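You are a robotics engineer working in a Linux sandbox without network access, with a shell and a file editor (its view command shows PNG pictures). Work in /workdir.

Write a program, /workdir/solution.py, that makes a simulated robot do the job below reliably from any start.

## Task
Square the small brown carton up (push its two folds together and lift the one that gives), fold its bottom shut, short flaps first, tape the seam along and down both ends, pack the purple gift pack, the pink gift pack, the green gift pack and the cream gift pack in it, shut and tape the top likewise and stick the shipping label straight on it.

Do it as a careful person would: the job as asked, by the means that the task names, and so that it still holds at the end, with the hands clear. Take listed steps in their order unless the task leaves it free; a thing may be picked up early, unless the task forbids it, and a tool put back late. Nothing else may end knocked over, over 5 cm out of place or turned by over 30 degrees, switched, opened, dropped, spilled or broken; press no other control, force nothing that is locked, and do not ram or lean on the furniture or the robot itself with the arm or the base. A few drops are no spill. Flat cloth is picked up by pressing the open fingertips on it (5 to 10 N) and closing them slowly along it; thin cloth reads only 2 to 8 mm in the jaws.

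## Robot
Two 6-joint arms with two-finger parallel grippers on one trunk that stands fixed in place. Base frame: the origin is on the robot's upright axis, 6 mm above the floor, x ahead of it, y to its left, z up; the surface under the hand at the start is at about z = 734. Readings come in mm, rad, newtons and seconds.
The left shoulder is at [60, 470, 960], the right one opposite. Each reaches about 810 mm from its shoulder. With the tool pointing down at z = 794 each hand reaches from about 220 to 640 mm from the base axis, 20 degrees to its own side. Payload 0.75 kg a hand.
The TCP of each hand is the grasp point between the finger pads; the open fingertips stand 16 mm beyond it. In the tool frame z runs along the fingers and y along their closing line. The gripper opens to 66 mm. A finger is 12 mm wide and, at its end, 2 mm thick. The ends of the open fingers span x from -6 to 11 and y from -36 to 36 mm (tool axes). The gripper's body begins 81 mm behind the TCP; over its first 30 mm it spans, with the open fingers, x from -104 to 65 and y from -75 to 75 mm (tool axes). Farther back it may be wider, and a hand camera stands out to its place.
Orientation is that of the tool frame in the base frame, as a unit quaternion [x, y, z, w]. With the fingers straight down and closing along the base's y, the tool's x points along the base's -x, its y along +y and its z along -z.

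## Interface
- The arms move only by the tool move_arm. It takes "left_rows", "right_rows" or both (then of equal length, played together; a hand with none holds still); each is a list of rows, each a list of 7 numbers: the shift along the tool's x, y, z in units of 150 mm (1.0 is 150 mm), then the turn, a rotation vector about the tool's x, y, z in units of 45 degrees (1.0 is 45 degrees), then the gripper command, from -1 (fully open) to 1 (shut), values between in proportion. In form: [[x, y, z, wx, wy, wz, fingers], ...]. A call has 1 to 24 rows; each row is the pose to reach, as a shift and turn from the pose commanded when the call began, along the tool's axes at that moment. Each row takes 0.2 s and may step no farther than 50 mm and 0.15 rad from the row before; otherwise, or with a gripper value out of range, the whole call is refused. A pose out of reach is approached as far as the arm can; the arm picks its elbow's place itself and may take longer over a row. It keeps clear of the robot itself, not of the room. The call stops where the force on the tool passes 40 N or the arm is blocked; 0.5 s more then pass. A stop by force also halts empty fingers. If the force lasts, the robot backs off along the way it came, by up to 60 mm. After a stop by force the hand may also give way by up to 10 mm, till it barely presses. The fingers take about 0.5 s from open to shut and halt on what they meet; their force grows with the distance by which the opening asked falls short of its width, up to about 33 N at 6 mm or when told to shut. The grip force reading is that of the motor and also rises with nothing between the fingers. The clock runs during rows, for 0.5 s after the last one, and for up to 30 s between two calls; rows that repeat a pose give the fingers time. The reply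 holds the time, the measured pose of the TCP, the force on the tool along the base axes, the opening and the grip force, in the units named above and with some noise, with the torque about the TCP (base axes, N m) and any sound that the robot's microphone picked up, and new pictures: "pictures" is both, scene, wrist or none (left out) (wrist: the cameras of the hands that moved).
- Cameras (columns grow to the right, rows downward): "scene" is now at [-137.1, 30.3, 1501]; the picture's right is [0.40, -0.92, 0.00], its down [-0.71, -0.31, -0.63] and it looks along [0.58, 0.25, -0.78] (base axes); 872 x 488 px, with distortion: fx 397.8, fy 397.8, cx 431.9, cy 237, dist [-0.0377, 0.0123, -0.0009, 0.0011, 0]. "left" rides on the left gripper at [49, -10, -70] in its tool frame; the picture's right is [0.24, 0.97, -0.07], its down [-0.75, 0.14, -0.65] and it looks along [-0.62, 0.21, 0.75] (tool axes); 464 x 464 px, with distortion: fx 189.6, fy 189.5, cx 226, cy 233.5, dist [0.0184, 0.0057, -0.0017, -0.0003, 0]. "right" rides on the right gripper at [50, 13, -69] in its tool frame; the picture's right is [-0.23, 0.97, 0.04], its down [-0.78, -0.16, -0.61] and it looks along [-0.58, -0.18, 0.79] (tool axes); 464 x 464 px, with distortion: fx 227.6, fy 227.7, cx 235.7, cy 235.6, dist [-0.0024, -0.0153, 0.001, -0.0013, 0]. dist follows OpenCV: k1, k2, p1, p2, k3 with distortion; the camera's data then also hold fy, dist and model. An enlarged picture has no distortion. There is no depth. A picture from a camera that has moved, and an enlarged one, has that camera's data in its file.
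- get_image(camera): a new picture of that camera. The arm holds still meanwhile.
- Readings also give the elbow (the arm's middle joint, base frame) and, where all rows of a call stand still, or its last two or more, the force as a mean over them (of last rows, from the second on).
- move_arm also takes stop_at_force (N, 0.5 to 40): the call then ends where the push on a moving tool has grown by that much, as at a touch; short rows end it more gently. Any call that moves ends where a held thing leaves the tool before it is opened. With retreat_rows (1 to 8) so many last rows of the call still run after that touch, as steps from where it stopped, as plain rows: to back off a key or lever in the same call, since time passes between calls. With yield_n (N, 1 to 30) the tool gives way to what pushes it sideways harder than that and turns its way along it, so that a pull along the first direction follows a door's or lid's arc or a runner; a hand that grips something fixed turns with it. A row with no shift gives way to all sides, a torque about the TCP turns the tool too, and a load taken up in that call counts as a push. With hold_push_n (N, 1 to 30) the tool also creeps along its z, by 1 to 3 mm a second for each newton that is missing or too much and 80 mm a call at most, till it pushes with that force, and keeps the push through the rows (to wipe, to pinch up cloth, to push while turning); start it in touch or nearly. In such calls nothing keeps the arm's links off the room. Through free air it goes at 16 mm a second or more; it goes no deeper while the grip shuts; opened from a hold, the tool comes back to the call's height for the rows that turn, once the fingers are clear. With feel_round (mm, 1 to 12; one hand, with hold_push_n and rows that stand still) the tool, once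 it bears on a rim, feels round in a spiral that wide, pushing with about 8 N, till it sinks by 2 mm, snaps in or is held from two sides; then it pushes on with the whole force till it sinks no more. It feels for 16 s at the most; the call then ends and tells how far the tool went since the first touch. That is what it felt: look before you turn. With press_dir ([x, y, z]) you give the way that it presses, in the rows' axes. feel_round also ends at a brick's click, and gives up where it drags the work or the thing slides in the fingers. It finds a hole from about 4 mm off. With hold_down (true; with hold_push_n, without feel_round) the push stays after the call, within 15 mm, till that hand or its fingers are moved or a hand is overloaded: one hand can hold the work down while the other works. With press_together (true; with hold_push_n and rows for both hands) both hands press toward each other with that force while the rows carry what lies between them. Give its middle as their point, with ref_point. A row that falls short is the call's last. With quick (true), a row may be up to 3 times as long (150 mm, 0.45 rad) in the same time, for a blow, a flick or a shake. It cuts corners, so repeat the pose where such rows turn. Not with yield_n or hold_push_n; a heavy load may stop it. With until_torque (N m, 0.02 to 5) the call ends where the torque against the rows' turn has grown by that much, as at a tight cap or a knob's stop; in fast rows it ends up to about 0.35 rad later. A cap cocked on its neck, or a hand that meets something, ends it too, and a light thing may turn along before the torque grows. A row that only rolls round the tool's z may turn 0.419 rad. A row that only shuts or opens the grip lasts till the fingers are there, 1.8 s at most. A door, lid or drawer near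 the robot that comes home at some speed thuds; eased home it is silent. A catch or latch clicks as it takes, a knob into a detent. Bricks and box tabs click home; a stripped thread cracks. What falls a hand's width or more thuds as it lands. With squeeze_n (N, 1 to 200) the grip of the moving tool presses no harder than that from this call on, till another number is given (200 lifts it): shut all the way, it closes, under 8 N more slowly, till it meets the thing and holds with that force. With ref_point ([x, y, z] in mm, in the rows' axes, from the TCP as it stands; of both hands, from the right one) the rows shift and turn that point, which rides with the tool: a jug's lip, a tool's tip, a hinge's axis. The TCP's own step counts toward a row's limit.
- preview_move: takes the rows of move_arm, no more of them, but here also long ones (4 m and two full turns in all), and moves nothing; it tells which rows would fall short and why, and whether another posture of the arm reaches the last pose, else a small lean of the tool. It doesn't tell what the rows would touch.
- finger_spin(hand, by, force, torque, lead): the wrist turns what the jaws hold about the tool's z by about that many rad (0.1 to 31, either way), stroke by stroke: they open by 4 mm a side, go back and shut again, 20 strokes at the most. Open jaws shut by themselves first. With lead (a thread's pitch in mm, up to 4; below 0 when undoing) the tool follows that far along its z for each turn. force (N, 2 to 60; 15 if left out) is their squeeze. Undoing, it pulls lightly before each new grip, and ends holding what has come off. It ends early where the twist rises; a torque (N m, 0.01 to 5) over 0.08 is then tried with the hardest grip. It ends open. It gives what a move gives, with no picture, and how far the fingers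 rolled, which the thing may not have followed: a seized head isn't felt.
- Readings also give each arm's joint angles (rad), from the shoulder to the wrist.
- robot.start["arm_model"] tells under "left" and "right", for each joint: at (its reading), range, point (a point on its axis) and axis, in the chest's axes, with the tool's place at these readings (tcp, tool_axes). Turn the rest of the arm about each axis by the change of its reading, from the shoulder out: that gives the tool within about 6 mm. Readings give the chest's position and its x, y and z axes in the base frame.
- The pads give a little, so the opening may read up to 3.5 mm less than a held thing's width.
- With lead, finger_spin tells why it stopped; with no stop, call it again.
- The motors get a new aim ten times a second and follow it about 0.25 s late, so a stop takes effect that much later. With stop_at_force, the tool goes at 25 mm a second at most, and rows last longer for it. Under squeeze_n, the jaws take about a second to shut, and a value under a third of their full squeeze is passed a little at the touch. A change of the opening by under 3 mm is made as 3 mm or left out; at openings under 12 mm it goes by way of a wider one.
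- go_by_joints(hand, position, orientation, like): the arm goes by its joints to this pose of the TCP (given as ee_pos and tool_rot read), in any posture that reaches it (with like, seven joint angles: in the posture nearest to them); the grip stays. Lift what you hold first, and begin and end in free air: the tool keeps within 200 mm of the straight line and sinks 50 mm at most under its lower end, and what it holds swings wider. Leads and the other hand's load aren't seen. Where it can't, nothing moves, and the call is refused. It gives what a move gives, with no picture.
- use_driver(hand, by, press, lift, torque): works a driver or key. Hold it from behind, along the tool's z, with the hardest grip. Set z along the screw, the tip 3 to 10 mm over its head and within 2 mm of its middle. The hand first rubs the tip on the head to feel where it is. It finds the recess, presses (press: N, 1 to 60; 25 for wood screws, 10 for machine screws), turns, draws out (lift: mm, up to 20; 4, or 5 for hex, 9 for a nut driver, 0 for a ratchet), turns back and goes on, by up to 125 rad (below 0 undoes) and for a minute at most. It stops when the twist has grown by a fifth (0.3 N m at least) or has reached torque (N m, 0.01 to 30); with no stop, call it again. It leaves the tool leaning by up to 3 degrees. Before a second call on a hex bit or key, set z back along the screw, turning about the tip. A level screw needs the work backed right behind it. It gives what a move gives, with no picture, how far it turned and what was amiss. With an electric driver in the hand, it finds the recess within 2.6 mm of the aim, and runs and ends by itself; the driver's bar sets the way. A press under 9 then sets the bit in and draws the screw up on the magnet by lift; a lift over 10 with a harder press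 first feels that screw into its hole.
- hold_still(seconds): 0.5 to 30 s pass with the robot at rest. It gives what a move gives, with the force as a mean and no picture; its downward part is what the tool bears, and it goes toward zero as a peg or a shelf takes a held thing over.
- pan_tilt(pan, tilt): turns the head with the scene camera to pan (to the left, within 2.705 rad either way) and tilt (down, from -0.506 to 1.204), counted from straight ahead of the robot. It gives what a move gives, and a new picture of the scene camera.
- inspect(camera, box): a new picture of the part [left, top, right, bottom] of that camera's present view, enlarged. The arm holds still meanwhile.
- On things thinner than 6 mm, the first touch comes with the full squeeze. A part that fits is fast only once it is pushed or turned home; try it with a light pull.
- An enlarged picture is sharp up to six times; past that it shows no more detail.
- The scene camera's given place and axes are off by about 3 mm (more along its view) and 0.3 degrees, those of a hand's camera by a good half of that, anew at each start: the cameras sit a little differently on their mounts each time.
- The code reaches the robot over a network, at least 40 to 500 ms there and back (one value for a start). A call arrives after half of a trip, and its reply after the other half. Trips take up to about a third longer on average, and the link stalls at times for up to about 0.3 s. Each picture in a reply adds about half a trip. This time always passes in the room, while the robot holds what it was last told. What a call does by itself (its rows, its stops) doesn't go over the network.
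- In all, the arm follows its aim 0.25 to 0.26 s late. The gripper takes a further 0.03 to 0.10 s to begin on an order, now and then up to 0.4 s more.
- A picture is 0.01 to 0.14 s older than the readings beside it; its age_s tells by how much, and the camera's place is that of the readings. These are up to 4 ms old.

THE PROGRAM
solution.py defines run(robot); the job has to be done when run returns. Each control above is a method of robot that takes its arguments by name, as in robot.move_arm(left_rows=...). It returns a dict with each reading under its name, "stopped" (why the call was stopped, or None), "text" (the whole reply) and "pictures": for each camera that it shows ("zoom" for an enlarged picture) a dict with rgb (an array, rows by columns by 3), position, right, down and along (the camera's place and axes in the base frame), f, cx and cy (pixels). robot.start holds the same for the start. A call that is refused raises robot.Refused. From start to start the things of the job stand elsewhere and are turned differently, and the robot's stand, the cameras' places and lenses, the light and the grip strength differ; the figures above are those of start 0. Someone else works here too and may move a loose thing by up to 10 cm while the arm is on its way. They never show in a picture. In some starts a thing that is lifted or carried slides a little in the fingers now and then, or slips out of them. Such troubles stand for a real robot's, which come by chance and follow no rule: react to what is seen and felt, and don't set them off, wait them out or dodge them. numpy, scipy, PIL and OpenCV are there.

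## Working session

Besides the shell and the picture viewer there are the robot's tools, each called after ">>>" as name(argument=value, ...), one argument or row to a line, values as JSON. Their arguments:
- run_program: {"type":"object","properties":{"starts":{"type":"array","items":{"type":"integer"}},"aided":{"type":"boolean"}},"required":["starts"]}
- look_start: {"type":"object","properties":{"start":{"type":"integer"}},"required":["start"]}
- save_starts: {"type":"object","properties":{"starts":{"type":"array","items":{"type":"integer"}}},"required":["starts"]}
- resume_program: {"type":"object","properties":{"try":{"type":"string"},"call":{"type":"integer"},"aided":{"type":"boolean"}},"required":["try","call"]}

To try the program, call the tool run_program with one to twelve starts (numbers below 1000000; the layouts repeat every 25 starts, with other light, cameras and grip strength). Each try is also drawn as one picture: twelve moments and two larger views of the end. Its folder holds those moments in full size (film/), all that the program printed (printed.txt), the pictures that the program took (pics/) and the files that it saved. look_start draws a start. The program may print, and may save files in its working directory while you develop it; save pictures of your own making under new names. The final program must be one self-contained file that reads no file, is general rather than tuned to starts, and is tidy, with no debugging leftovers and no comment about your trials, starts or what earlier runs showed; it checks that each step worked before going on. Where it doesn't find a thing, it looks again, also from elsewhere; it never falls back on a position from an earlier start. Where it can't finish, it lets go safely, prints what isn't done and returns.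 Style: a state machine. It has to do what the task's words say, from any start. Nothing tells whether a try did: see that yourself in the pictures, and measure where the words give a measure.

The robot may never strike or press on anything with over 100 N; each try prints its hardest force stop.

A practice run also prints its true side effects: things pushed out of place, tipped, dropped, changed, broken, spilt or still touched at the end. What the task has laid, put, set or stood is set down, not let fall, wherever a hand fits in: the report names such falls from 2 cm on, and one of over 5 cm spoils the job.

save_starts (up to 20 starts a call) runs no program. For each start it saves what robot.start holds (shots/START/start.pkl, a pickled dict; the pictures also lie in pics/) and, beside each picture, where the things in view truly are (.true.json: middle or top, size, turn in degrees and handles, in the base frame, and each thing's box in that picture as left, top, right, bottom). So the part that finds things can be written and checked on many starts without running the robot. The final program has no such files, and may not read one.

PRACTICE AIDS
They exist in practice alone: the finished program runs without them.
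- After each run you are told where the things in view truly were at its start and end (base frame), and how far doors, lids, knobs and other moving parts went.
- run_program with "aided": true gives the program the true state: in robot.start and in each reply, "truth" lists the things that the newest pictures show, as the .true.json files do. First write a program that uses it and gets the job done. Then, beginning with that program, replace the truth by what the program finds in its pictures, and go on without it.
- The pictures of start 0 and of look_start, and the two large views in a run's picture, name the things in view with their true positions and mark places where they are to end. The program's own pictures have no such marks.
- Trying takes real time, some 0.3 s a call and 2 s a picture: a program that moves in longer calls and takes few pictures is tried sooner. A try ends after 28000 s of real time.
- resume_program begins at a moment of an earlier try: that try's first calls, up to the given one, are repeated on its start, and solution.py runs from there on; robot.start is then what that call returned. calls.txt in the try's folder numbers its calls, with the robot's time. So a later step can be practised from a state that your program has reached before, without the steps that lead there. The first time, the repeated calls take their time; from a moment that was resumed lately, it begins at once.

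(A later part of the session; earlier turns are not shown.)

```bash
cd /workdir && cat dev/h.py && cat dev/x.py
```

```text
"""development harness: loads src/*.py into one namespace and adds logging and resuming"""
import sys,os,glob,pickle,json
from PIL import Image
for _f in sorted(glob.glob('/workdir/src/*.py')): exec(compile(open(_f).read(),_f,'exec'))
from lib import proj,ray,hit,load
np.set_printoptions(precision=1,suppress=True,linewidth=200)
I=lambda x:str(np.round(x).astype(int).tolist()).replace(' ','')
class Dev(Rig):
    def __init__(s,robot,resume=None):
        sys.stdout=open('out.txt','w',buffering=1); os.makedirs('my',exist_ok=True); s.full=open('full.txt','w',buffering=1)
        s.n=0; s.T={}; s.new=[]; s.m={}; s.log={}; s.robot=robot
        if resume:
            s.log=pickle.load(open(glob.glob(f'/workdir/runs/{resume[0]}*/log.pkl')[0],'rb')); s.n=resume[1]
            s.log={k:v for k,v in s.log.items() if k<=s.n}; s.__dict__.update(pickle.loads(s.log[s.n]))
        else: Rig.__init__(s,robot)
        for t in robot.start.get('truth') or []: s.T[t['name']]=t
    def save(s):
        d={k:v for k,v in s.__dict__.items() if k not in('robot','log','full','n')}
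        d['scene']={k:(v if k!='rgb' else np.broadcast_to(np.uint8(0),v.shape)[:,:,:0]) for k,v in s.scene.items()}
        s.log[s.n]=pickle.dumps(d)
    def end(s): s.save(); pickle.dump(s.log,open('log.pkl','wb'))
    def line(s,a):
        return f"{a.side[0]} p{I(a.pose.p)} e{I(a.reading.p-a.command.p)} F{I(a.force)} w{a.width} q{I(np.degrees(a.joints))}"
    def call(s,name,**k):
        s.save(); r=Rig.call(s,name,**k); s.n+=1
        for n,c in r.get('pictures',{}).items():
            Image.fromarray(c['rgb']).save(f'my/{s.n:03d}_{n}.png',compress_level=1)
            json.dump({**{a:(b.tolist() if hasattr(b,'tolist') else b) for a,b in c.items() if a!='rgb'},'arms':{a.side:dict(p=a.reading.p.tolist(),R=a.reading.R.tolist(),q=a.joints.tolist(),w=a.width) for a in s.arms.values()},'truth':{t['name']:t for t in r.get('truth') or []}},open(f'my/{s.n:03d}_{n}.json','w'))
        if r.get('pictures'): s.new=r.get('truth') or []
        for t in s.new: s.T[t['name']]=t
        print(f"#{s.n} t={r.get('time_s')} {name}",*[s.line(a) for a in s.arms.values() if a.side+'_rows' in k or k.get('hand')==a.side],file=s.full)
        if name not in('inspect','get_image'):
            ex=[l[:200] for l in r['text'].split('\n') if not l.startswith(('time_s','left_','right_','chest','head pan','left joints allow','right joints allow','stops so far'))]
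            if ex:
                print('   !!',ex,file=s.full)
                if not('stop_at_force' in k and len(ex)==1): print(f'#{s.n}   !!',ex)
        return r
    def show(s,tag='',*arms): print(f'#{s.n} {tag}',' | '.join(s.line(a) for a in arms or s.arms.values()))
    def snap(s,P,half=200,key='carton'):
        c=s.scene; u=proj(c,P); h=half*c['f']/np.linalg.norm(np.asarray(P)-c['position']); H,W=c['rgb'].shape[:2]
        z=s.call('inspect',camera='scene',box=[max(0,int(u[0]-h)),max(0,int(u[1]-h)),min(W-1,int(u[0]+h)),min(H-1,int(u[1]+h))])['pictures']['zoom']
        s.truth(key); return z
    def pic(s,camera): return s.call('get_image',camera=camera)['pictures'][camera]
    def truth(s,key='carton'):
        o=[]
        for t in s.new:
            if any(k in t['name'] for k in key.split('|')) and 'leaflet' not in t['name']:
                n=t['name'].replace('small brown carton','').strip()
                if 'now' in t: o.append(f"{''.join(w[0] for w in n.split())}={t['now']:.0f}")
                elif n!='inside': o.insert(0,f"[{n} {I(t.get('centre',t.get('top')))} yaw {t.get('yaw')} tilt {t.get('tilt')}]")
        if o: print(f'#{s.n} TRUTH',' '.join(sorted(o)))
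def dev(f,resume=None):
    def run(robot):
        s=Dev(robot,resume)
        try: f(s)
        except Exception:
            import traceback; print(traceback.format_exc()[-1500:])
        s.end()
    return run
def corners(s):
    """upright, bottom up: folds A,B,C,D at wall mid height, from the truth"""
    t=s.T['small brown carton']; c=vec(*t['centre']); u=-turn(Z,t['yaw'])@X; n=np.cross(u,Z)
    th=[t['now'] if 'back' not in t['name'] else 180-t['now'] for t in s.new if t['name'].endswith('wall')][0]
    e=170*(-u*cos(th)+n*sin(th)); A=c+120*u; B=c-120*u
    return A,B,B+e,A+e,th
def draw(view,blocks,rgb,col=(0,255,0),sc=1):
    im=rgb if rgb.shape[1]!=view.size[0] else cv2.resize(rgb,None,fx=sc,fy=sc)
    o=Outline(view,blocks,12.)
    for a,b in (view.pixels(o.of(blocks))+.5)*sc-.5:
        b=(a+b)/2; cv2.line(im,tuple(int(v*16) for v in a),tuple(int(v*16) for v in b),col,1,cv2.LINE_AA,4)
    return im
def tile(ims,cols,path='/workdir/v/a.png',sc=1):
    h=max(i.shape[0] for i in ims); w=max(i.shape[1] for i in ims); o=np.zeros((h*((len(ims)-1)//cols+1),w*cols,3),np.uint8)
    for k,i in enumerate(ims): o[k//cols*h:k//cols*h+i.shape[0],k%cols*w:k%cols*w+i.shape[1]]=i
    Image.fromarray(cv2.resize(o,None,fx=sc,fy=sc,interpolation=cv2.INTER_AREA)).save(path)
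"""experiment helpers"""
from h import *
TIP=(0,0,16)
def wall(F,k,th=90,z=None):
    """hinge frame of wall k: x along, y inward, z up"""
    e=vec(sin(th),-cos(th),0); nl=np.cross(e,Z)
    p,y,h={'l':(120*Y,nl,47),'r':(-120*Y,-nl,47),'f':(-85*e,X,50.5),'b':(85*e,-X,50.5)}[k]
    return F@Pose(p-2*y+Z*h,aim(Z,y=y))
def pinch(W,along,up,lean=0,sg=1):
    return W@Pose.placing(TIP,vec(along,0,up),aim(-Z*cos(lean)+X*sin(lean),x=X*sg))
def push(W,ph,r=60,along=0,t=None,sg=1):
    t=float(np.interp(ph,[0,90,130],[45,15,0])) if t is None else t
    return W@Pose.placing((5*sg,0,16),X*along+r*(Y*sin(ph)+Z*cos(ph))+2*(-Y*cos(ph)+Z*sin(ph)),aim(-Z*cos(t)+Y*sin(t),x=Y*sg))
def frame(s):
    if type(s.robot).__name__=='Fake': return s.m['F']
    A,B,C,D,th=corners(s); u=unit(A-B)
    return Pose((A+C)/2+2*np.cross(u,Z),aim(Z,y=u)),th
def many(w): return {a:[x[a] for x in w] for a in w[0]}
def opening(s):
    L,R=s.left,s.right
    t=s.T['small brown carton']; c=vec(*t['centre']); c[2]-=1.5; u=-turn(Z,t['yaw'])@X; v=np.cross(u,Z); s.m['z']=c[2]
    c=c-v*35; A=c+120*u; B=c-120*u; C=B-170*u
    def PL(p,t): return Pose.placing((-6,0,16),p,aim(-Z*cos(t)-u*sin(t),x=-u))
    def PR(p,t): return Pose.placing((0,-34,16),p,aim(-Z*cos(t)+u*sin(t),y=u))
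    pl=A+u*30; pr=C-u*20
    s.move({L:[PL(pl+Z*120,20),PL(pl+Z*15,20)],R:[PR(pr+Z*120,17),PR(pr+Z*15,17)]})
    s.touch(L,-Z*30); s.touch(R,-Z*30)
    zl=(L.pose@(-6,0,16))[2]; zr=(R.pose@(0,-34,16))[2]
    pl[2]=zl+1.5; pr[2]=zr+1.5
    s.move({L:[PL(pl,20),PL(pl-u*18,20)],R:[PR(pr,17),PR(pr+u*20,17)]},mm=5)
    for k in range(9):
        s.play({L:[L.command.shifted(-u*3)],R:[R.command.shifted(u*3+Z*(8 if k<2 else 0))]})
        if (L.force-R.force)@u>44: break
    l0,r0=L.command,R.command
    def at(th):
        k=min(1,th/30)
        return {L:l0.shifted(u*14*k), R:r0.shifted(170*(u*(1-cos(th))+Z*(sin(th)-sin(3)))-u*12*k)}
    s.play(many([at(t) for t in (5,8,11,15,20,25,30)])); s.snap(B+Z*60)
    pl=L.pose@(-6,0,16); pl[2]=zl+3
    e=lambda th:-u*cos(th)+Z*sin(th)
    s.move(many([{L:PL(pl,20+(th-30)*.15),R:PR(B+r*e(th)-u*2,t)} for th,r,t in((40,160,17),(50,155,20),(60,150,27),(70,140,35),(80,130,43),(90,125,48),(97,125,48))]),mm=15); s.show(); s.snap(B+Z*60)
    def fork(d,sl,lean):
        z=u*cos(sl)-Z*sin(sl)
        return Pose.placing(TIP,A-z*d,aim(z*cos(lean)+v*sin(lean),y=u*sin(sl)+Z*cos(sl)))
    s.move({R:[fork(300,29,0),fork(355,22,20)]},mm=12); s.show(); s.snap(B+Z*60)
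    s.move({L:[L.pose.shifted(Z*100+u*40),L.pose.shifted(Z*330+u*120)]}); s.fingers(R,SHUT); s.show('',R); s.snap(B+Z*60)
    z=u*cos(22)-Z*sin(22); K=Pose(A-z*205+v*35,aim(-v,y=z)); G=K.inverse()@R.pose
    mid=A-u*205+v*35; K1=Pose(mid+Z*200,aim(-v,y=u)); K2=Pose(mid+Z*200,aim(Z,y=u))
    s.move({R:[K1@G,K2@G]},mm=15); s.show('',R); s.snap(mid+Z*200,250)
    s.move({R:K2.shifted(-Z*65)@G},mm=8); s.snap(mid+Z*140,250); s.fingers(R,OPEN); s.move({R:R.pose.shifted(-u*90+Z*30)},mm=10); s.snap(mid+Z*140,250); s.m['F']=K2.shifted(-Z*63),29
def square(s,M):
    L,R=s.left,s.right
    F0,th=frame(s); F=Pose(M)
    def two(F,t,up): return {L:pinch(wall(F,'l',t),-12,30+up),R:pinch(wall(F,'r',t),-12,30+up,sg=-1)}
    s.move({R:R.pose.shifted(Z*120)})
    for a in (L,R): s.begin(a,[two(F0,th,80)[a],two(F,130,0)[a]])
    s.snap(M); F0,th=frame(s); s.move(two(F0,th,70),grip=-.1); s.move(two(F0,th,0),mm=15); s.move(two(F0,th,0),grip=SHUT); s.fingers(R,SHUT); s.show()
    s.move(many([two(F0,th,12),two(F0.toward(F,.5),60,12),two(F,95,12),two(F,130,12),two(F,110,12),two(F,90,12)]),mm=15)
    s.move(two(F,90,-3),mm=5); s.snap(M)
    s.move(two(F,90,0),grip=0); s.move(two(F,90,80)); s.m['F']=F,90; s.snap(M)
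def shorts(s,deep=160):
    L,R=s.left,s.right
    F,th=frame(s); W={L:wall(F,'l',th),R:wall(F,'r',th)}
    at=lambda a,r=62,up=0:{k:push(W[k],a,r).shifted(Z*up) for k in W}
    for k in W: s.begin(k,[at(-40,up=80)[k],at(0)[k],at(90)[k],at(deep)[k]])
    s.move(many([at(-40),at(-10)]),grip=OPEN)
    s.move(many([at(a) for a in (0,15,30)]),mm=8); s.snap(F.p)
    s.move(many([at(a) for a in (45,60,75,90)]),mm=8); s.show(); s.snap(F.p)
    s.move(many([at(a) for a in np.linspace(100,deep,5)]),mm=8); s.show(); s.snap(F.p)
    s.move(many([at(120),at(90),at(60),at(45,up=80)])); s.snap(F.p)
def folding(W,ph,w,along,sg,t,r=52):
    """outer finger's tip on the flap; w opening; t lean of the tool (+ = with the flap)"""
    Rm=aim(-Z*cos(t)-Y*sin(t),x=X*sg)
    return W@Pose.placing((0,sg*w/2,16),X*along+r*(Y*sin(ph)+Z*cos(ph))+2*Y+2*(-Y*cos(ph)+Z*sin(ph)),Rm)
def glide(s,a,way,**k):
    """way: (pose,width) pairs"""
    for p,w in way: 
        if not s.move({a:p},grip=1-w/33,**k): return False
    return True
def fold(s,a,W,along,sg,deep,r0=30):
    P=lambda ph,w,t,r:(folding(W,ph,max(w,4),along,sg,t,r),w)
    glide(s,a,[P(15,0,15,r0)],mm=6,rad=.05); s.snap(W.p)
    glide(s,a,[P(20,12,10,r0+3),P(26,24,3,r0+8),P(33,36,-5,r0+14),P(42,44,-12,52)],mm=6,rad=.05); s.snap(W.p)
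    s.move({a:[P(ph,44,-12,55)[0] for ph in (55,70,85,90)]},mm=8); s.show('',a); s.snap(W.p)
    if deep>90:
        s.move({a:[P(ph,44,np.interp(ph,[90,140],[-12,3]),55)[0] for ph in np.linspace(100,deep,5)]},mm=8); s.show('',a); s.snap(W.p)
        s.move({a:[P(120,44,0,55)[0],P(90,44,-10,50)[0]]})
    s.move({a:[P(50,44,-15,60)[0],P(10,44,-15,120)[0]]}); s.snap(W.p)
def poke(W,ph,r,along,t,sg=1):
    """shut fingertips on the flap's outer face"""
    return W@Pose.placing((5*sg,0,16),X*along+r*(Y*sin(ph)+Z*cos(ph))+2*Y+2*(-Y*cos(ph)+Z*sin(ph)),aim(-Z*cos(t)+Y*sin(t),x=Y*sg))
def short(s,a,deep):
    L,R=s.left,s.right; o=L if a is R else R; k=1 if a is R else -1
    F,th=frame(s); W=wall(F,a.side[0],th)
    gs=[pinch(wall(F,'f',th),-k*60,45,k*25,sg) for sg in(1,-1)]
    s.move({o:s.begin(o,*[[g.shifted(Z*80),g] for g in gs])},mm=20,grip=-.1); s.fingers(o,SHUT); s.show('',o)
    w=[poke(W,-25,75,-k*64,35).shifted(Z*60),poke(W,-20,75,-k*64,35)]+[poke(W,p,70,-k*64,35-p/6) for p in(0,20,40,55)]
    s.begin(a,w); s.snap(F.p); s.move({a:w[:2]},grip=SHUT); s.move({a:w[2:4]},mm=8); s.snap(F.p); s.move({a:w[4:]},mm=8); s.show(); s.snap(F.p)
    W=wall(F,a.side[0],90)
    s.move({a:[poke(W,70,68,-k*30,20),poke(W,85,65,0,15)]+[poke(W,p,62,0,np.interp(p,[90,130],[15,0])) for p in np.linspace(100,deep,4)]},mm=8); s.show(); s.snap(F.p)
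    s.move({a:[poke(W,100,60,0,10),poke(W,60,60,0,20),poke(W,10,150,0,20)]}); s.fingers(o,-.1); s.move({o:o.pose.shifted(Z*90)}); s.snap(F.p)
def cal1(s):
    s.right.zero=np.radians([.3,.7,-.7,-2,1.6,-1.4]); s.left.zero=np.radians([-.8,-.7,1.2,2.9,-2.5,1.5])
def square2(s,M,up=55,al=10):
    L,R=s.left,s.right
    F0,th=frame(s); F=Pose(M)
    def two(F,t,h): return {L:pinch(wall(F,'l',t),-al,up+h),R:pinch(wall(F,'r',t),al,up+h,sg=-1)}
    s.move({R:R.pose.shifted(Z*120)})
    for a in (L,R): s.begin(a,[two(F0,th,60)[a],two(F,130,0)[a]])
    s.snap(M); F0,th=frame(s); s.move(two(F0,th,50),grip=-.1); s.move(two(F0,th,0),mm=15); s.move(two(F0,th,0),grip=SHUT); s.fingers(R,SHUT); s.show(); assert 1<R.width<5
    s.move(many([two(F0,th,12),two(F0.toward(F,.5),60,12),two(F,95,12),two(F,132,12)]),mm=15); s.snap(M)
    s.move(many([two(F,110,12),two(F,92,12),two(F,92,-2)]),mm=10); s.m['F']=F,92; s.show(); s.snap(M)
def pad(s,a,W,along,sg,r=57):
    P=lambda ph,w,t=0:folding(W,ph,max(w,4),along,sg,t,r)
    for w in (14,28,44): s.move({a:P(0,w)},grip=1-w/33)
    s.snap(W.p)
    for p in (20,45,75): s.move({a:[P(q,44,-q/6) for q in (p-15,p)]},mm=8); s.show('',a); s.snap(W.p)
def state(s):
    s.call('get_image',camera='scene'); t=s.T['small brown carton']
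    th=[x['now'] if 'back' not in x['name'] else 180-x['now'] for x in s.new if x['name'].endswith('wall') and 'brown' in x['name']]
    return t,(th+[-1])[0]
def opening(s):
    L,R=s.left,s.right
    t=s.T['small brown carton']; c=vec(*t['centre']); c[2]-=1.5; u=-turn(Z,t['yaw'])@X; v=np.cross(u,Z); s.m['z']=c[2]
    c=c-v*25; A=c+120*u; C=c-290*u
    def PL(p,t=20): return Pose.placing((2,-2,16),p,aim(-Z*cos(t)-u*sin(t),y=u))
    def PR(p,t=15): return Pose.placing((2,-33,16),p,aim(-Z*cos(t)+u*sin(t),y=u))
    pl=A+u*10; pr=C-u*10; L.grip=SHUT
    s.move({L:[PL(pl+Z*120),PL(pl+Z*12)],R:[PR(pr+Z*120),PR(pr+Z*12)]})
    s.touch(L,-Z*30); s.touch(R,-Z*30)
    pl=L.pose@(2,-2,16); zr=(R.pose@(2,-33,16))[2]; print(pl[2],zr)
    s.play({L:[L.command.shifted(-Z*5)]})
    pr[2]=zr+7.5
    s.move({R:PR(pr+Z*10)}); s.move({R:PR(pr+u*6)},mm=5); s.settle({R:PR(pr+u*6)},1); s.move({R:PR(pr+u*22)},mm=5)
    for k in range(14):
        P=(L.force-R.force)@u/2
        if P>8: break
        s.play({R:[R.command.shifted(u*3)]})
    print('h',(R.pose@(2,-33,16))[2]-zr)
    A=A+u*((L.pose@(2,-2,16)-A)@u); B=A-240*u
    s.play({R:[R.command.shifted(Z*z) for z in (10,20,26)]})
    for k in range(10):
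        P=(L.force-R.force)@u/2
        if P>27: break
        s.play({L:[L.command.shifted(-u*2.5)],R:[R.command.shifted(u*2.5)]})
    s.show(); s.snap(B+Z*60)
    e=lambda th:-u*cos(th)+Z*sin(th)
    way=[PR(B+Z*3+160*e(th)-e(th+90)*2,np.interp(th,[30,90],[15,48])) for th in (12,16,20,25,30,40,50,60,70,80,90,97)]
    s.move({R:way[:5],L:[PL(pl-Z*5)]*5},mm=10); s.show(); s.snap(B+Z*60)
    s.move({R:way[5:],L:[PL(pl-Z*5,20+k) for k in range(7)]},mm=15); s.show(); s.snap(B+Z*60)
    def fork(d,sl,lean):
        z=u*cos(sl)-Z*sin(sl)
        return Pose.placing(TIP,A-z*d,aim(z*cos(lean)+v*sin(lean),y=u*sin(sl)+Z*cos(sl)))
    s.move({R:[fork(300,29,0),fork(355,22,20)]},mm=12); s.show(); s.snap(B+Z*60)
    s.move({L:[L.pose.shifted(Z*100+u*40),L.pose.shifted(Z*330+u*120)]}); s.fingers(R,SHUT); s.show('',R); s.snap(B+Z*60)
    z=u*cos(22)-Z*sin(22); K=Pose(A-z*205+v*25,aim(-v,y=z)); G=K.inverse()@R.pose
    mid=A-u*205+v*25; K1=Pose(mid+Z*200,aim(-v,y=u)); K2=Pose(mid+Z*200,aim(Z,y=u))
    s.move({R:[K1@G,K2@G]},mm=15); s.show('',R); s.snap(mid+Z*200,250)
    s.move({R:K2.shifted(-Z*65)@G},mm=8); s.fingers(R,OPEN); s.move({R:R.pose.shifted(-u*90+Z*30)},mm=10); s.snap(mid+Z*140,250); s.m['F']=K2.shifted(-Z*63),29
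def squeeze(s,tl=18,tr=12,probe=True):
    L,R=s.left,s.right
    t,_=state(s); c=vec(*t['centre']); c[2]=735.6; u=-turn(Z,t['yaw'])@X; v=np.cross(u,Z)
< truncated lines 238-318 >
...,grip=G(40),mm=15); s.fingers(L,SHUT); s.show('',L); assert 1<L.width<5
    s.move({L:w[2:4]},mm=12,rad=.08); s.snap(M); s.fingers(L,G(40)); s.move({L:w[4]}); s.snap(M); s.m['F']=F1,th
def upright(F):
    """the same carton frame, turned so that its y is nearest to the robot's -x"""
    return F if F.R[0,1]<0 else F.turned(Z,180)
def lpush(F,a,ph,r,along,lean,yaw=0,cam=1):
    k=1 if a.side=='left' else -1
    Rm=turn(Z,yaw)@aim(vec(-k*sin(lean),0,-cos(lean)),x=-Z*cam)
    return F@Pose.placing((4*cam,0,16),vec(k*(85-r*sin(ph)+3.5*cos(ph)),along,50.5+r*cos(ph)+3.5*sin(ph)),Rm)
HG=Pose.placing((2,0,16),(-38,-20,-12),aim(-Z*cos(2)+X*sin(2),y=Y))
ROLLER=vec(142,-49,0)
def gunat(p,al,yaw=0):
    """gun frame with the roller's centre at p, handle raised by al"""
    return Pose.placing(ROLLER,p,turn(Z,yaw)@aim(-Y,x=X*cos(al)-Z*sin(al)))
def takegun(s,p):
    R=s.right; s.call('get_image',camera='scene'); t=s.T['red tape gun']; K=Pose(t['centre'],turn(Z,t['yaw'])); s.m['gun']=K
    g=K@HG; up=Pose(vec(430,-300,960),np.eye(3))@HG
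    w=s.begin(R,[g.shifted(Z*110),g,g.shifted(Z*100),up,gunat(p,60)@HG]); s.move({R:g},grip=G(50),mm=15); s.settle({R:g}); s.fingers(R,SHUT); s.show('',R)
    R.load=4; s.move({R:w[2:]},mm=20,rad=.08,carrying=True); s.show('',R)
def roller(s): return s.right.pose@HG.inverse()@ROLLER
def gshow(s,tag=''):
    K=s.right.pose@HG.inverse(); print(f'#{s.n} {tag} roller{I(K@ROLLER)} al {math.degrees(math.asin(-K.R[2,0])):.0f} FR{I(s.right.force)} e{I(s.right.reading.p-s.right.command.p)} w{s.right.width} FL{I(s.left.force)}')
def gmove(s,pts,**k): return s.move({s.right:[gunat(vec(*p[:3]),p[3])@HG for p in pts]},carrying=True,**k)
def strad2(F,a,ph,r,lam,zin=-4,rs=41,back=0):
    k=1 if a.side=='left' else -1; so,h=r*sin(ph)-3.5*cos(ph),r*cos(ph)+3.5*sin(ph)
    Rm=turn(Y,math.degrees(math.asin((h-zin)/66)))@aim(vec(0,-k*sin(lam),-cos(lam)),x=Y*k)
    return F@Pose.placing((5,-np.sign(Rm[0,1])*33,16+back),vec(so-85,k*(120-rs),50.5+h),Rm)
def trap(s):
    L,R=s.left,s.right; F,th=frame(s); M=F.p
    P=lambda *x,**k:{a:strad(F,a,*x,r=41,**k) for a in(L,R)}; Q=lambda *x,**k:{a:strad2(F,a,*x,**k) for a in(L,R)}
    s.move({L:L.pose.shifted(Y*80),R:R.pose.shifted(-Y*80)},grip=OPEN)
    for a in(L,R): s.begin(a,[P(30,0,66,back=90)[a],P(96,0,66)[a],P(96,48,30)[a]])
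    s.move(P(35,0,66),mm=15)
    s.move(many([P(p,0,66) for p in(50,65,80,97)]),mm=6); s.show(); s.snap(M)
    s.move(many([P(97,g,66,52-g/4) for g in(16,32,48)]),mm=6,rad=.06); s.show(); s.snap(M)
    s.move(many([Q(30,46,41),Q(45,44,43)]),mm=4,rad=.06); s.show(); s.snap(M)
    s.move(many([Q(60,44,45,0),Q(75,46,45,2),Q(92,48,45,4)]),mm=4,rad=.06); s.show(); s.snap(M)
    s.move(many([Q(70,48,45,15),Q(45,48,45,30),Q(35,55,45,45),Q(35,55,45,45,back=90)]),mm=12); s.snap(M)
def longs(s):
    L,R=s.left,s.right; F,th=frame(s); M=F.p
    PL=lambda ph,r=62,lean=None:lpush(F,L,ph,r,40,lean or 55,0,-1)
    PR=lambda ph,r=56:lpush(F,R,ph,r,40,50)
    s.move({L:L.pose.shifted(Y*100)},grip=OPEN)
    s.begin(L,[PL(0).shifted(Y*70+Z*40),PL(0),PL(90)]); s.begin(R,[PR(20).shifted(-Y*70+Z*30),PR(20),PR(90)])
    s.move({L:PL(-8),R:PR(35)},mm=15)
    s.move({L:[PL(2),PL(8),PL(14)],R:[PR(55),PR(75),PR(93)]},mm=6); s.show(); s.snap(M)
    s.move({L:[PL(25),PL(40),PL(55)]},mm=6); s.show(); s.snap(M)
    s.move({L:[PL(70),PL(82),PL(84,80,60),PL(86,100,65),PL(93,100,65)]},mm=6)
    s.play({L:[L.command]*6},hold_push_n=20,hold_down=True,press_dir=(L.command.R.T@-Z).tolist()); s.show()
    s.move({R:R.pose.shifted(Z*60-Y*120)}); s.snap(M)
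def trap(s):
    L,R=s.left,s.right; F,th=frame(s); M=F.p
    P=lambda *x,**k:{a:strad(F,a,*x,r=44,s0=56,**k) for a in(L,R)}
    s.move({L:L.pose.shifted(Y*80),R:R.pose.shifted(-Y*80)},grip=OPEN)
    for a in(L,R): s.begin(a,[P(30,0,66,back=90)[a],P(96,0,66)[a],P(96,48,30)[a]])
    s.move(P(35,0,66),mm=15)
    s.move(many([P(p,0,66) for p in(50,65,80,97,108)]),mm=6); s.show(); s.snap(M)
    s.move(many([P(108,g,66,52-g/12) for g in(18,36,54)]),mm=6,rad=.06); s.show(); s.snap(M)
    s.move(P(108,54,40,47.5),ease=G(40),mm=2,rad=.06); s.show(); s.snap(M)
    s.move(P(108,54,16,47.5),ease=G(16),mm=2,rad=.06); s.show(); s.snap(M)
    s.move(P(95,42,66,50),ease=OPEN,mm=5,rad=.06); s.snap(M)
    s.move(many([P(76,36,66),P(76,36,66,back=100)]),mm=12); s.snap(M)
def strad2(F,a,ph,gam,w,r=44,lam=48,rs=42,back=0,slid=12):
    k=1 if a.side=='left' else -1; so,h=r*sin(ph)-3.5*cos(ph),r*cos(ph)+3.5*sin(ph)
    Rm=turn(Y,gam)@aim(vec(0,-k*sin(lam),-cos(lam)),x=Y*k)
    return F@Pose.placing((5,-np.sign(Rm[0,1])*w/2,16+back),vec(so-85+slid,k*(120-rs),50.5+h),Rm)
def trap(s):
    L,R=s.left,s.right; F,th=frame(s); M=F.p
    P=lambda *x,**k:{a:strad(F,a,*x,r=44,s0=56,**k) for a in(L,R)}; Q=lambda *x,**k:{a:strad2(F,a,*x,**k) for a in(L,R)}
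    s.move({L:L.pose.shifted(Y*80),R:R.pose.shifted(-Y*80)},grip=OPEN)
    for a in(L,R): s.begin(a,[P(30,0,66,back=90)[a],P(96,0,66)[a],P(96,48,30)[a]])
    s.move(P(35,0,66),mm=15)
    s.move(many([P(p,0,66) for p in(50,65,80,97,108)]),mm=6)
    s.move(many([P(108,g,66,52-g/12) for g in(18,36,54)]),mm=6,rad=.06)
    s.move(P(108,54,18,47.5),ease=G(18),mm=2,rad=.06); s.show(); s.snap(M)
    print([I(F.inverse()@(a.pose@(5,k*9,16))+vec(85,0,-50.5)) for a,k in((L,1),(L,-1),(R,1),(R,-1))])
    s.move(Q(72,36,34),ease=G(34),mm=3,rad=.07); s.show(); s.snap(M)
    s.move(Q(76,10,66),ease=OPEN,mm=3,rad=.07); s.show(); s.snap(M)
    s.move(Q(100,-4,66),mm=3,rad=.07); s.show(); s.snap(M)
    s.move(many([Q(70,0,66),Q(45,5,66),Q(30,5,66,55),Q(30,5,66,55,back=90)]),mm=12); s.snap(M)
def longs(s):
    L,R=s.left,s.right; F,th=frame(s); M=F.p
    PL=lambda ph,r=66,lean=None:lpush(F,L,ph,r,35,lean or 55,0,-1)
    PR=lambda ph,r=66:lpush(F,R,ph,r,35,50)
    s.move({L:L.pose.shifted(Y*100)},grip=OPEN)
    s.begin(L,[PL(0).shifted(Y*70+Z*40),PL(0),PL(90)]); s.begin(R,[PR(20).shifted(-Y*70+Z*30),PR(20),PR(90)])
    s.move({L:PL(-8),R:PR(30)},mm=15)
    for l,r in((15,34),(32,36),(42,42),(52,52),(65,65)):
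        assert s.move({L:PL(l),R:PR(r)},mm=4); s.show(); s.snap(M)
    s.move({L:[PL(72),PL(80)],R:[PR(80,60),PR(96,52)]},mm=6)
    s.move({L:[PL(84,80,60),PL(86,100,65),PL(93,100,65)]},mm=6)
    s.play({L:[L.command]*6},hold_push_n=20,hold_down=True,press_dir=(L.command.R.T@-Z).tolist()); s.show()
    s.move({R:R.pose.shifted(Z*60-Y*120)}); s.snap(M)
def trap(s):
    L,R=s.left,s.right; F,th=frame(s); M=F.p
    P=lambda *x,**k:{a:strad(F,a,*x,r=44,s0=56,**k) for a in(L,R)}
    s.move({L:L.pose.shifted(Y*80),R:R.pose.shifted(-Y*80)},grip=OPEN)
    for a in(L,R): s.begin(a,[P(30,0,66,back=90)[a],P(96,0,66)[a],P(96,48,30)[a]])
    s.move(P(35,0,66),mm=15)
    s.move(many([P(p,0,66) for p in(50,65,80,97,108)]),mm=6)
    s.move(many([P(108,g,66,52-g/12) for g in(18,36,54)]),mm=6,rad=.06)
    s.move(P(108,54,16,47.5),ease=G(16),mm=2,rad=.06); s.show(); s.snap(M)
    s.move(P(95,42,66,50),ease=OPEN,mm=5,rad=.06)
    s.move(many([P(76,36,66),P(76,36,66,back=100)]),mm=12); s.snap(M)
def bear(s,a,n=20,rows=6): s.play({a:[a.command]*rows},hold_push_n=n,hold_down=True,press_dir=(a.command.R.T@-Z).tolist())
def flap(s,n): return 90 if type(s.robot).__name__=="Fake" else [t['now'] for t in s.new if t['name'].endswith(n+' flap')][0]
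def longs(s,end='bottom'):
    L,R=s.left,s.right; F,th=frame(s); M=F.p
    PL=lambda ph,r=66,lean=None:lpush(F,L,ph,r,35,lean or 55,0,-1)
    PR=lambda ph,r=66:lpush(F,R,ph,r,35,50)
    s.move({L:L.pose.shifted(Y*100)},grip=OPEN)
    s.begin(L,[PL(0).shifted(Y*70),PL(0),PL(90)]); s.begin(R,[PR(20).shifted(-Y*70+Z*30),PR(20),PR(90)])
    s.move({L:[PL(0,-14,62).shifted(Y*15),PL(0,-14,62)],R:[PR(20),PR(30)]},mm=15)
    assert s.move({R:[PR(45),PR(60),PR(75,60),PR(94,50)]},mm=5); bear(s,R); s.show(); s.snap(M); assert flap(s,'front '+end)>85
    s.move({L:[PL(0,0).shifted(Y*10),PL(-8,70)]},mm=15)
    assert s.move({L:[PL(15,70),PL(30,70),PL(45,70)]},mm=5); s.show(); s.snap(M); assert flap(s,'back '+end)>25
    s.move({L:[PL(60,70),PL(78,70),PL(84,80,60),PL(86,100,65),PL(93,100,65)]},mm=6); bear(s,L); s.show()
    s.move({R:R.pose.shifted(Z*60-Y*120)}); s.snap(M); assert flap(s,'front '+end)>85
def rcorner(F,ph,r,along,lean,sg=1):
    Rm=aim(vec(sin(lean),0,-cos(lean)),x=Y*sg); k=np.sign(Rm[0,1])
    return F@Pose.placing((2,k*34,16),vec(-(85-r*sin(ph)+3.5*cos(ph)),along,50.5+r*cos(ph)+3.5*sin(ph)),Rm)
def longs(s,M,end='bottom'):
    L,R=s.left,s.right; F,th=frame(s); F1=Pose(M,turn(Z,90))
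    def grip(F,r,k): return padp(Carton.hinge(F,'back',th),0,0,30,k,0,-30,r)
    ways=[[grip(F,130,k),grip(F,50,k),grip(F.toward(F1,.5),52,k),grip(F1,50,k),grip(F1,130,k)] for k in(1,-1)]
    s.move({L:L.pose.shifted(Z*90),R:R.pose.shifted(-Y*150)}); w=s.begin(L,*ways); s.move({L:w[1]},grip=G(40),mm=15); s.fingers(L,SHUT); s.show('',L); assert 1<L.width<5
    s.move({L:w[2:4]},mm=12,rad=.08); s.snap(M); s.m['F']=F1,th; F,th=frame(s)
    PL=lambda ph,r=66,lean=None:lpush(F,L,ph,r,0,lean or 55,0,-1)
    PR=lambda ph,r,lean:rcorner(F,ph,r,0,lean)
    s.begin(R,[PR(20,62,55).shifted(-Y*60+Z*30),PR(20,62,55),PR(90,58,20)])
    s.move({R:PR(25,62,55)},mm=15,grip=OPEN)
    assert s.move({R:[PR(45,60,45),PR(60,58,35),PR(75,56,27),PR(94,58,20)]},mm=5); bear(s,R,15); s.show(); s.snap(M); assert flap(s,'front '+end)>85
    s.fingers(L,OPEN); s.move({L:[w[4],w[4].shifted(Y*100)]})
    s.begin(L,[PL(0).shifted(Y*70),PL(0),PL(90)]); s.move({L:PL(-8,70)},mm=15)
    assert s.move({L:[PL(15,70),PL(30,70),PL(45,70)]},mm=5); s.show(); s.snap(M); assert flap(s,'back '+end)>25
    s.move({L:[PL(60,70),PL(78,70),PL(84,80,60),PL(86,100,65),PL(93,100,65)]},mm=6); bear(s,L); s.show()
    s.move({R:R.pose.shifted(Z*60-Y*120)}); s.snap(M); assert flap(s,'front '+end)>85
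def nearest(a,*ps): return min(ps,key=lambda p:a.pose.gap(p)[1])
def nip(F,side,ph,r,along,lean,sg=1):
    """pinch of a flap; hinge frame: x along, y inward, z up"""
    return Carton.hinge(F,side)@Pose(R=turn(X,-ph))@Pose.placing((2,0,16),vec(along,0,r),aim(-Z*cos(lean)+X*sin(lean),x=X*sg))
def corner(F,side,ph,r,along,lean,sg=1):
    Rm=aim(vec(0,sin(lean),-cos(lean)),x=X*sg)
    return Carton.hinge(F,side)@Pose.placing((2,np.sign(Rm[1,1])*34,16),vec(along,r*sin(ph)-3.5*cos(ph)+1.75,r*cos(ph)+3.5*sin(ph)),Rm)
def tips(F,side,ph,r,along,lean,cam=1):
    return Carton.hinge(F,side)@Pose.placing((4*cam,0,16),vec(along,r*sin(ph)-3.5*cos(ph)+1.75,r*cos(ph)+3.5*sin(ph)),aim(vec(0,sin(lean),-cos(lean)),x=-Z*cam))
def carry(s,M,ph=66):
    L,R=s.left,s.right; F,th=frame(s); F1=Pose(M,turn(Z,-90))
    g=nearest(R,*[nip(F,'front',ph,58,82,-48,k) for k in(1,-1)]); print('gap',R.pose.gap(g))
    s.move({R:g},ease=SHUT,mm=4,rad=.06); s.show(); s.snap(M); assert 1<R.width<6
    p=L.pose; up=p.R[:,1]*np.sign(p.R[2,1])
    s.move({L:p.shifted(up*12)},ease=G(34),mm=4); s.move({L:p.shifted(up*12-p.R[:,2]*110)},mm=15); s.snap(M)
    F,th=frame(s); H=F.inverse()@R.pose
    s.move({R:[F.toward(F1,k/4)@H for k in(1,2,3,4)]},mm=12,rad=.08); s.show(); s.snap(M); s.m['F']=F1,th
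def longs(s,end='bottom'):
    L,R=s.left,s.right; F,th=frame(s); M=F.p
    ws=[[corner(F,'front',40,62,-50,35,k).shifted(Z*50+Y*40),corner(F,'front',50,56,-50,35,k),corner(F,'front',66,56,-50,30,k),corner(F,'front',94,58,-50,20,k)] for k in(1,-1)]
    w=s.begin(L,*ws); s.move({L:w[1]},grip=OPEN,mm=15); s.move({L:w[2]},mm=5)
    s.fingers(R,G(20)); s.move({R:R.pose@Pose(-Z*90)},mm=15); s.snap(M)
    assert s.move({L:w[3]},mm=5); bear(s,L,15); s.show(); s.snap(M)
    PR=lambda ph,r=70:tips(F,'back',ph,r,-30,50)
    s.move({R:R.pose.shifted(-Y*200+Z*40)},grip=OPEN); s.begin(R,[PR(0).shifted(-Y*60),PR(0),PR(90)]); s.move({R:PR(-8)},mm=15)
    assert s.move({R:[PR(15),PR(30),PR(45)]},mm=5); s.show(); s.snap(M)
    assert s.move({R:[PR(60),PR(78),PR(94)]},mm=5); s.show(); s.snap(M)
def trap(s,M1):
    L,R=s.left,s.right; F,th=frame(s); M=F.p; F1=Pose(M1,turn(Z,-90))
    P=lambda *x,F=F,**k:{a:strad(F,a,*x,r=44,s0=56,**k) for a in(L,R)}
    s.move({L:L.pose.shifted(Y*80),R:R.pose.shifted(-Y*80)},grip=OPEN)
    for a in(L,R): s.begin(a,[P(30,0,66,back=90)[a],P(96,0,66)[a],P(96,66,10)[a]]+[P(96,66,10,F=F1)[a]]*(a is R))
    s.move(P(35,0,66),mm=15)
    s.move(many([P(p,0,66) for p in(50,65,80,97,104)]),mm=6)
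    s.move(many([P(104,g,66,52-g/12) for g in(18,36,54)]),mm=6,rad=.06)
    s.move(P(104,54,24,47.5),ease=G(24),mm=2,rad=.06); s.show(); s.snap(M)
def shorts3(s,F,th=91,deep=165):
    L,R=s.left,s.right
    W={a:Carton.hinge(F,a.side,th) for a in(L,R)}; sg={L:1,R:-1}
    def P(ph,w,r=None):
        r=r or np.interp(ph,[90,150],[57,50])
        return {a:padp(W[a],ph,w,-24*sg[a],sg[a],np.interp(ph,[0,90,100,120,140,160],[0,-30,-30,-12,0,8]),-sg[a]*min(ph,140)/7,r) for a in W}
    s.move(P(0,40),ease=G(40),mm=3)
    s.move(many([P(q,40) for q in np.linspace(10,100,9)]),mm=8); s.snap(F.p)
    s.move(many([P(110,20),P(120,0)]),mm=4,ease=SHUT); s.show(); s.snap(F.p)
    s.move(many([P(q,0) for q in np.linspace(130,deep,4)]),mm=6); s.show(); s.snap(F.p)
    s.move(many([P(140,0),P(115,0),P(90,0),P(30,0,110)])); s.snap(F.p)
def quarter(s,M):
    L,R=s.left,s.right; F,th=frame(s); F1=Pose(M,turn(Z,90))
    def grip(F,r,k): return padp(Carton.hinge(F,'back',th),0,0,30,k,0,-30,r)
    ways=[[grip(F,130,k),grip(F,50,k),grip(F.toward(F1,.5),52,k),grip(F1,50,k),grip(F1,130,k)] for k in(1,-1)]
    s.move({L:L.pose.shifted(Z*60),R:R.pose.shifted(-Y*200+Z*40)}); w=s.begin(L,*ways); s.move({L:w[1]},grip=G(40),mm=15); s.fingers(L,SHUT); s.show('',L); assert 1<L.width<5
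    s.move({L:w[2:4]},mm=12,rad=.08); s.fingers(L,G(40)); s.move({L:[w[4],w[4].shifted(Y*120)]}); s.snap(M); s.m['F']=F1,th
def cage(F,side,ph,sg,r=52,gap=4,along=0):
    lean=min(75,math.degrees(math.acos((r*sin(ph)-3.5*cos(ph)+3.5+gap)/67)))
    return corner(F,side,ph,r,along,lean,sg)
def longs(s,end='bottom'):
    L,R=s.left,s.right; F,th=frame(s); M=F.p; sides={L:'back',R:'front'}; W={}
    for a,k in((L,1),(R,-1)):
        W[a]=s.begin(a,*[[cage(F,sides[a],-10,sg).shifted(Y*k*50+Z*15)]+[cage(F,sides[a],p,sg) for p in(-10,0,15,30,45,60,75,90,96)] for sg in(1,-1)])
    s.move({a:W[a][1] for a in W},mm=15,grip=OPEN)
    assert s.move({a:W[a][2:5] for a in W},mm=5); s.show(); s.snap(M)
    assert s.move({a:W[a][5:] for a in W},mm=5); bear(s,R,12); s.show(); s.snap(M); assert flap(s,'front '+end)>85 and flap(s,'back '+end)>80
    PL=lambda ph,r=66,lean=None:lpush(F,L,ph,r,0,lean or 55,0,-1)
    s.move({L:[W[L][5],W[L][5].shifted(Y*90+Z*60)]},mm=20)
    s.begin(L,[PL(30).shifted(Y*50+Z*30),PL(30),PL(90)]); s.move({L:PL(38,70)},mm=15); s.snap(M)
    s.move({L:[PL(60,70),PL(78,70),PL(84,80,60),PL(86,100,65),PL(93,100,65)]},mm=6); bear(s,L); s.show(); s.snap(M)
    s.move({R:R.pose.shifted(Z*80-Y*120)}); s.snap(M); assert flap(s,'front '+end)>85
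def guntruth(s):
    t=s.T['red tape gun']; K=s.right.pose@HG.inverse()
    print('   gun',t['yaw'],t['tilt'],I(K.inverse()@vec(*t['centre'])),I(K.inverse()@vec(*t['handles'][0])))
```

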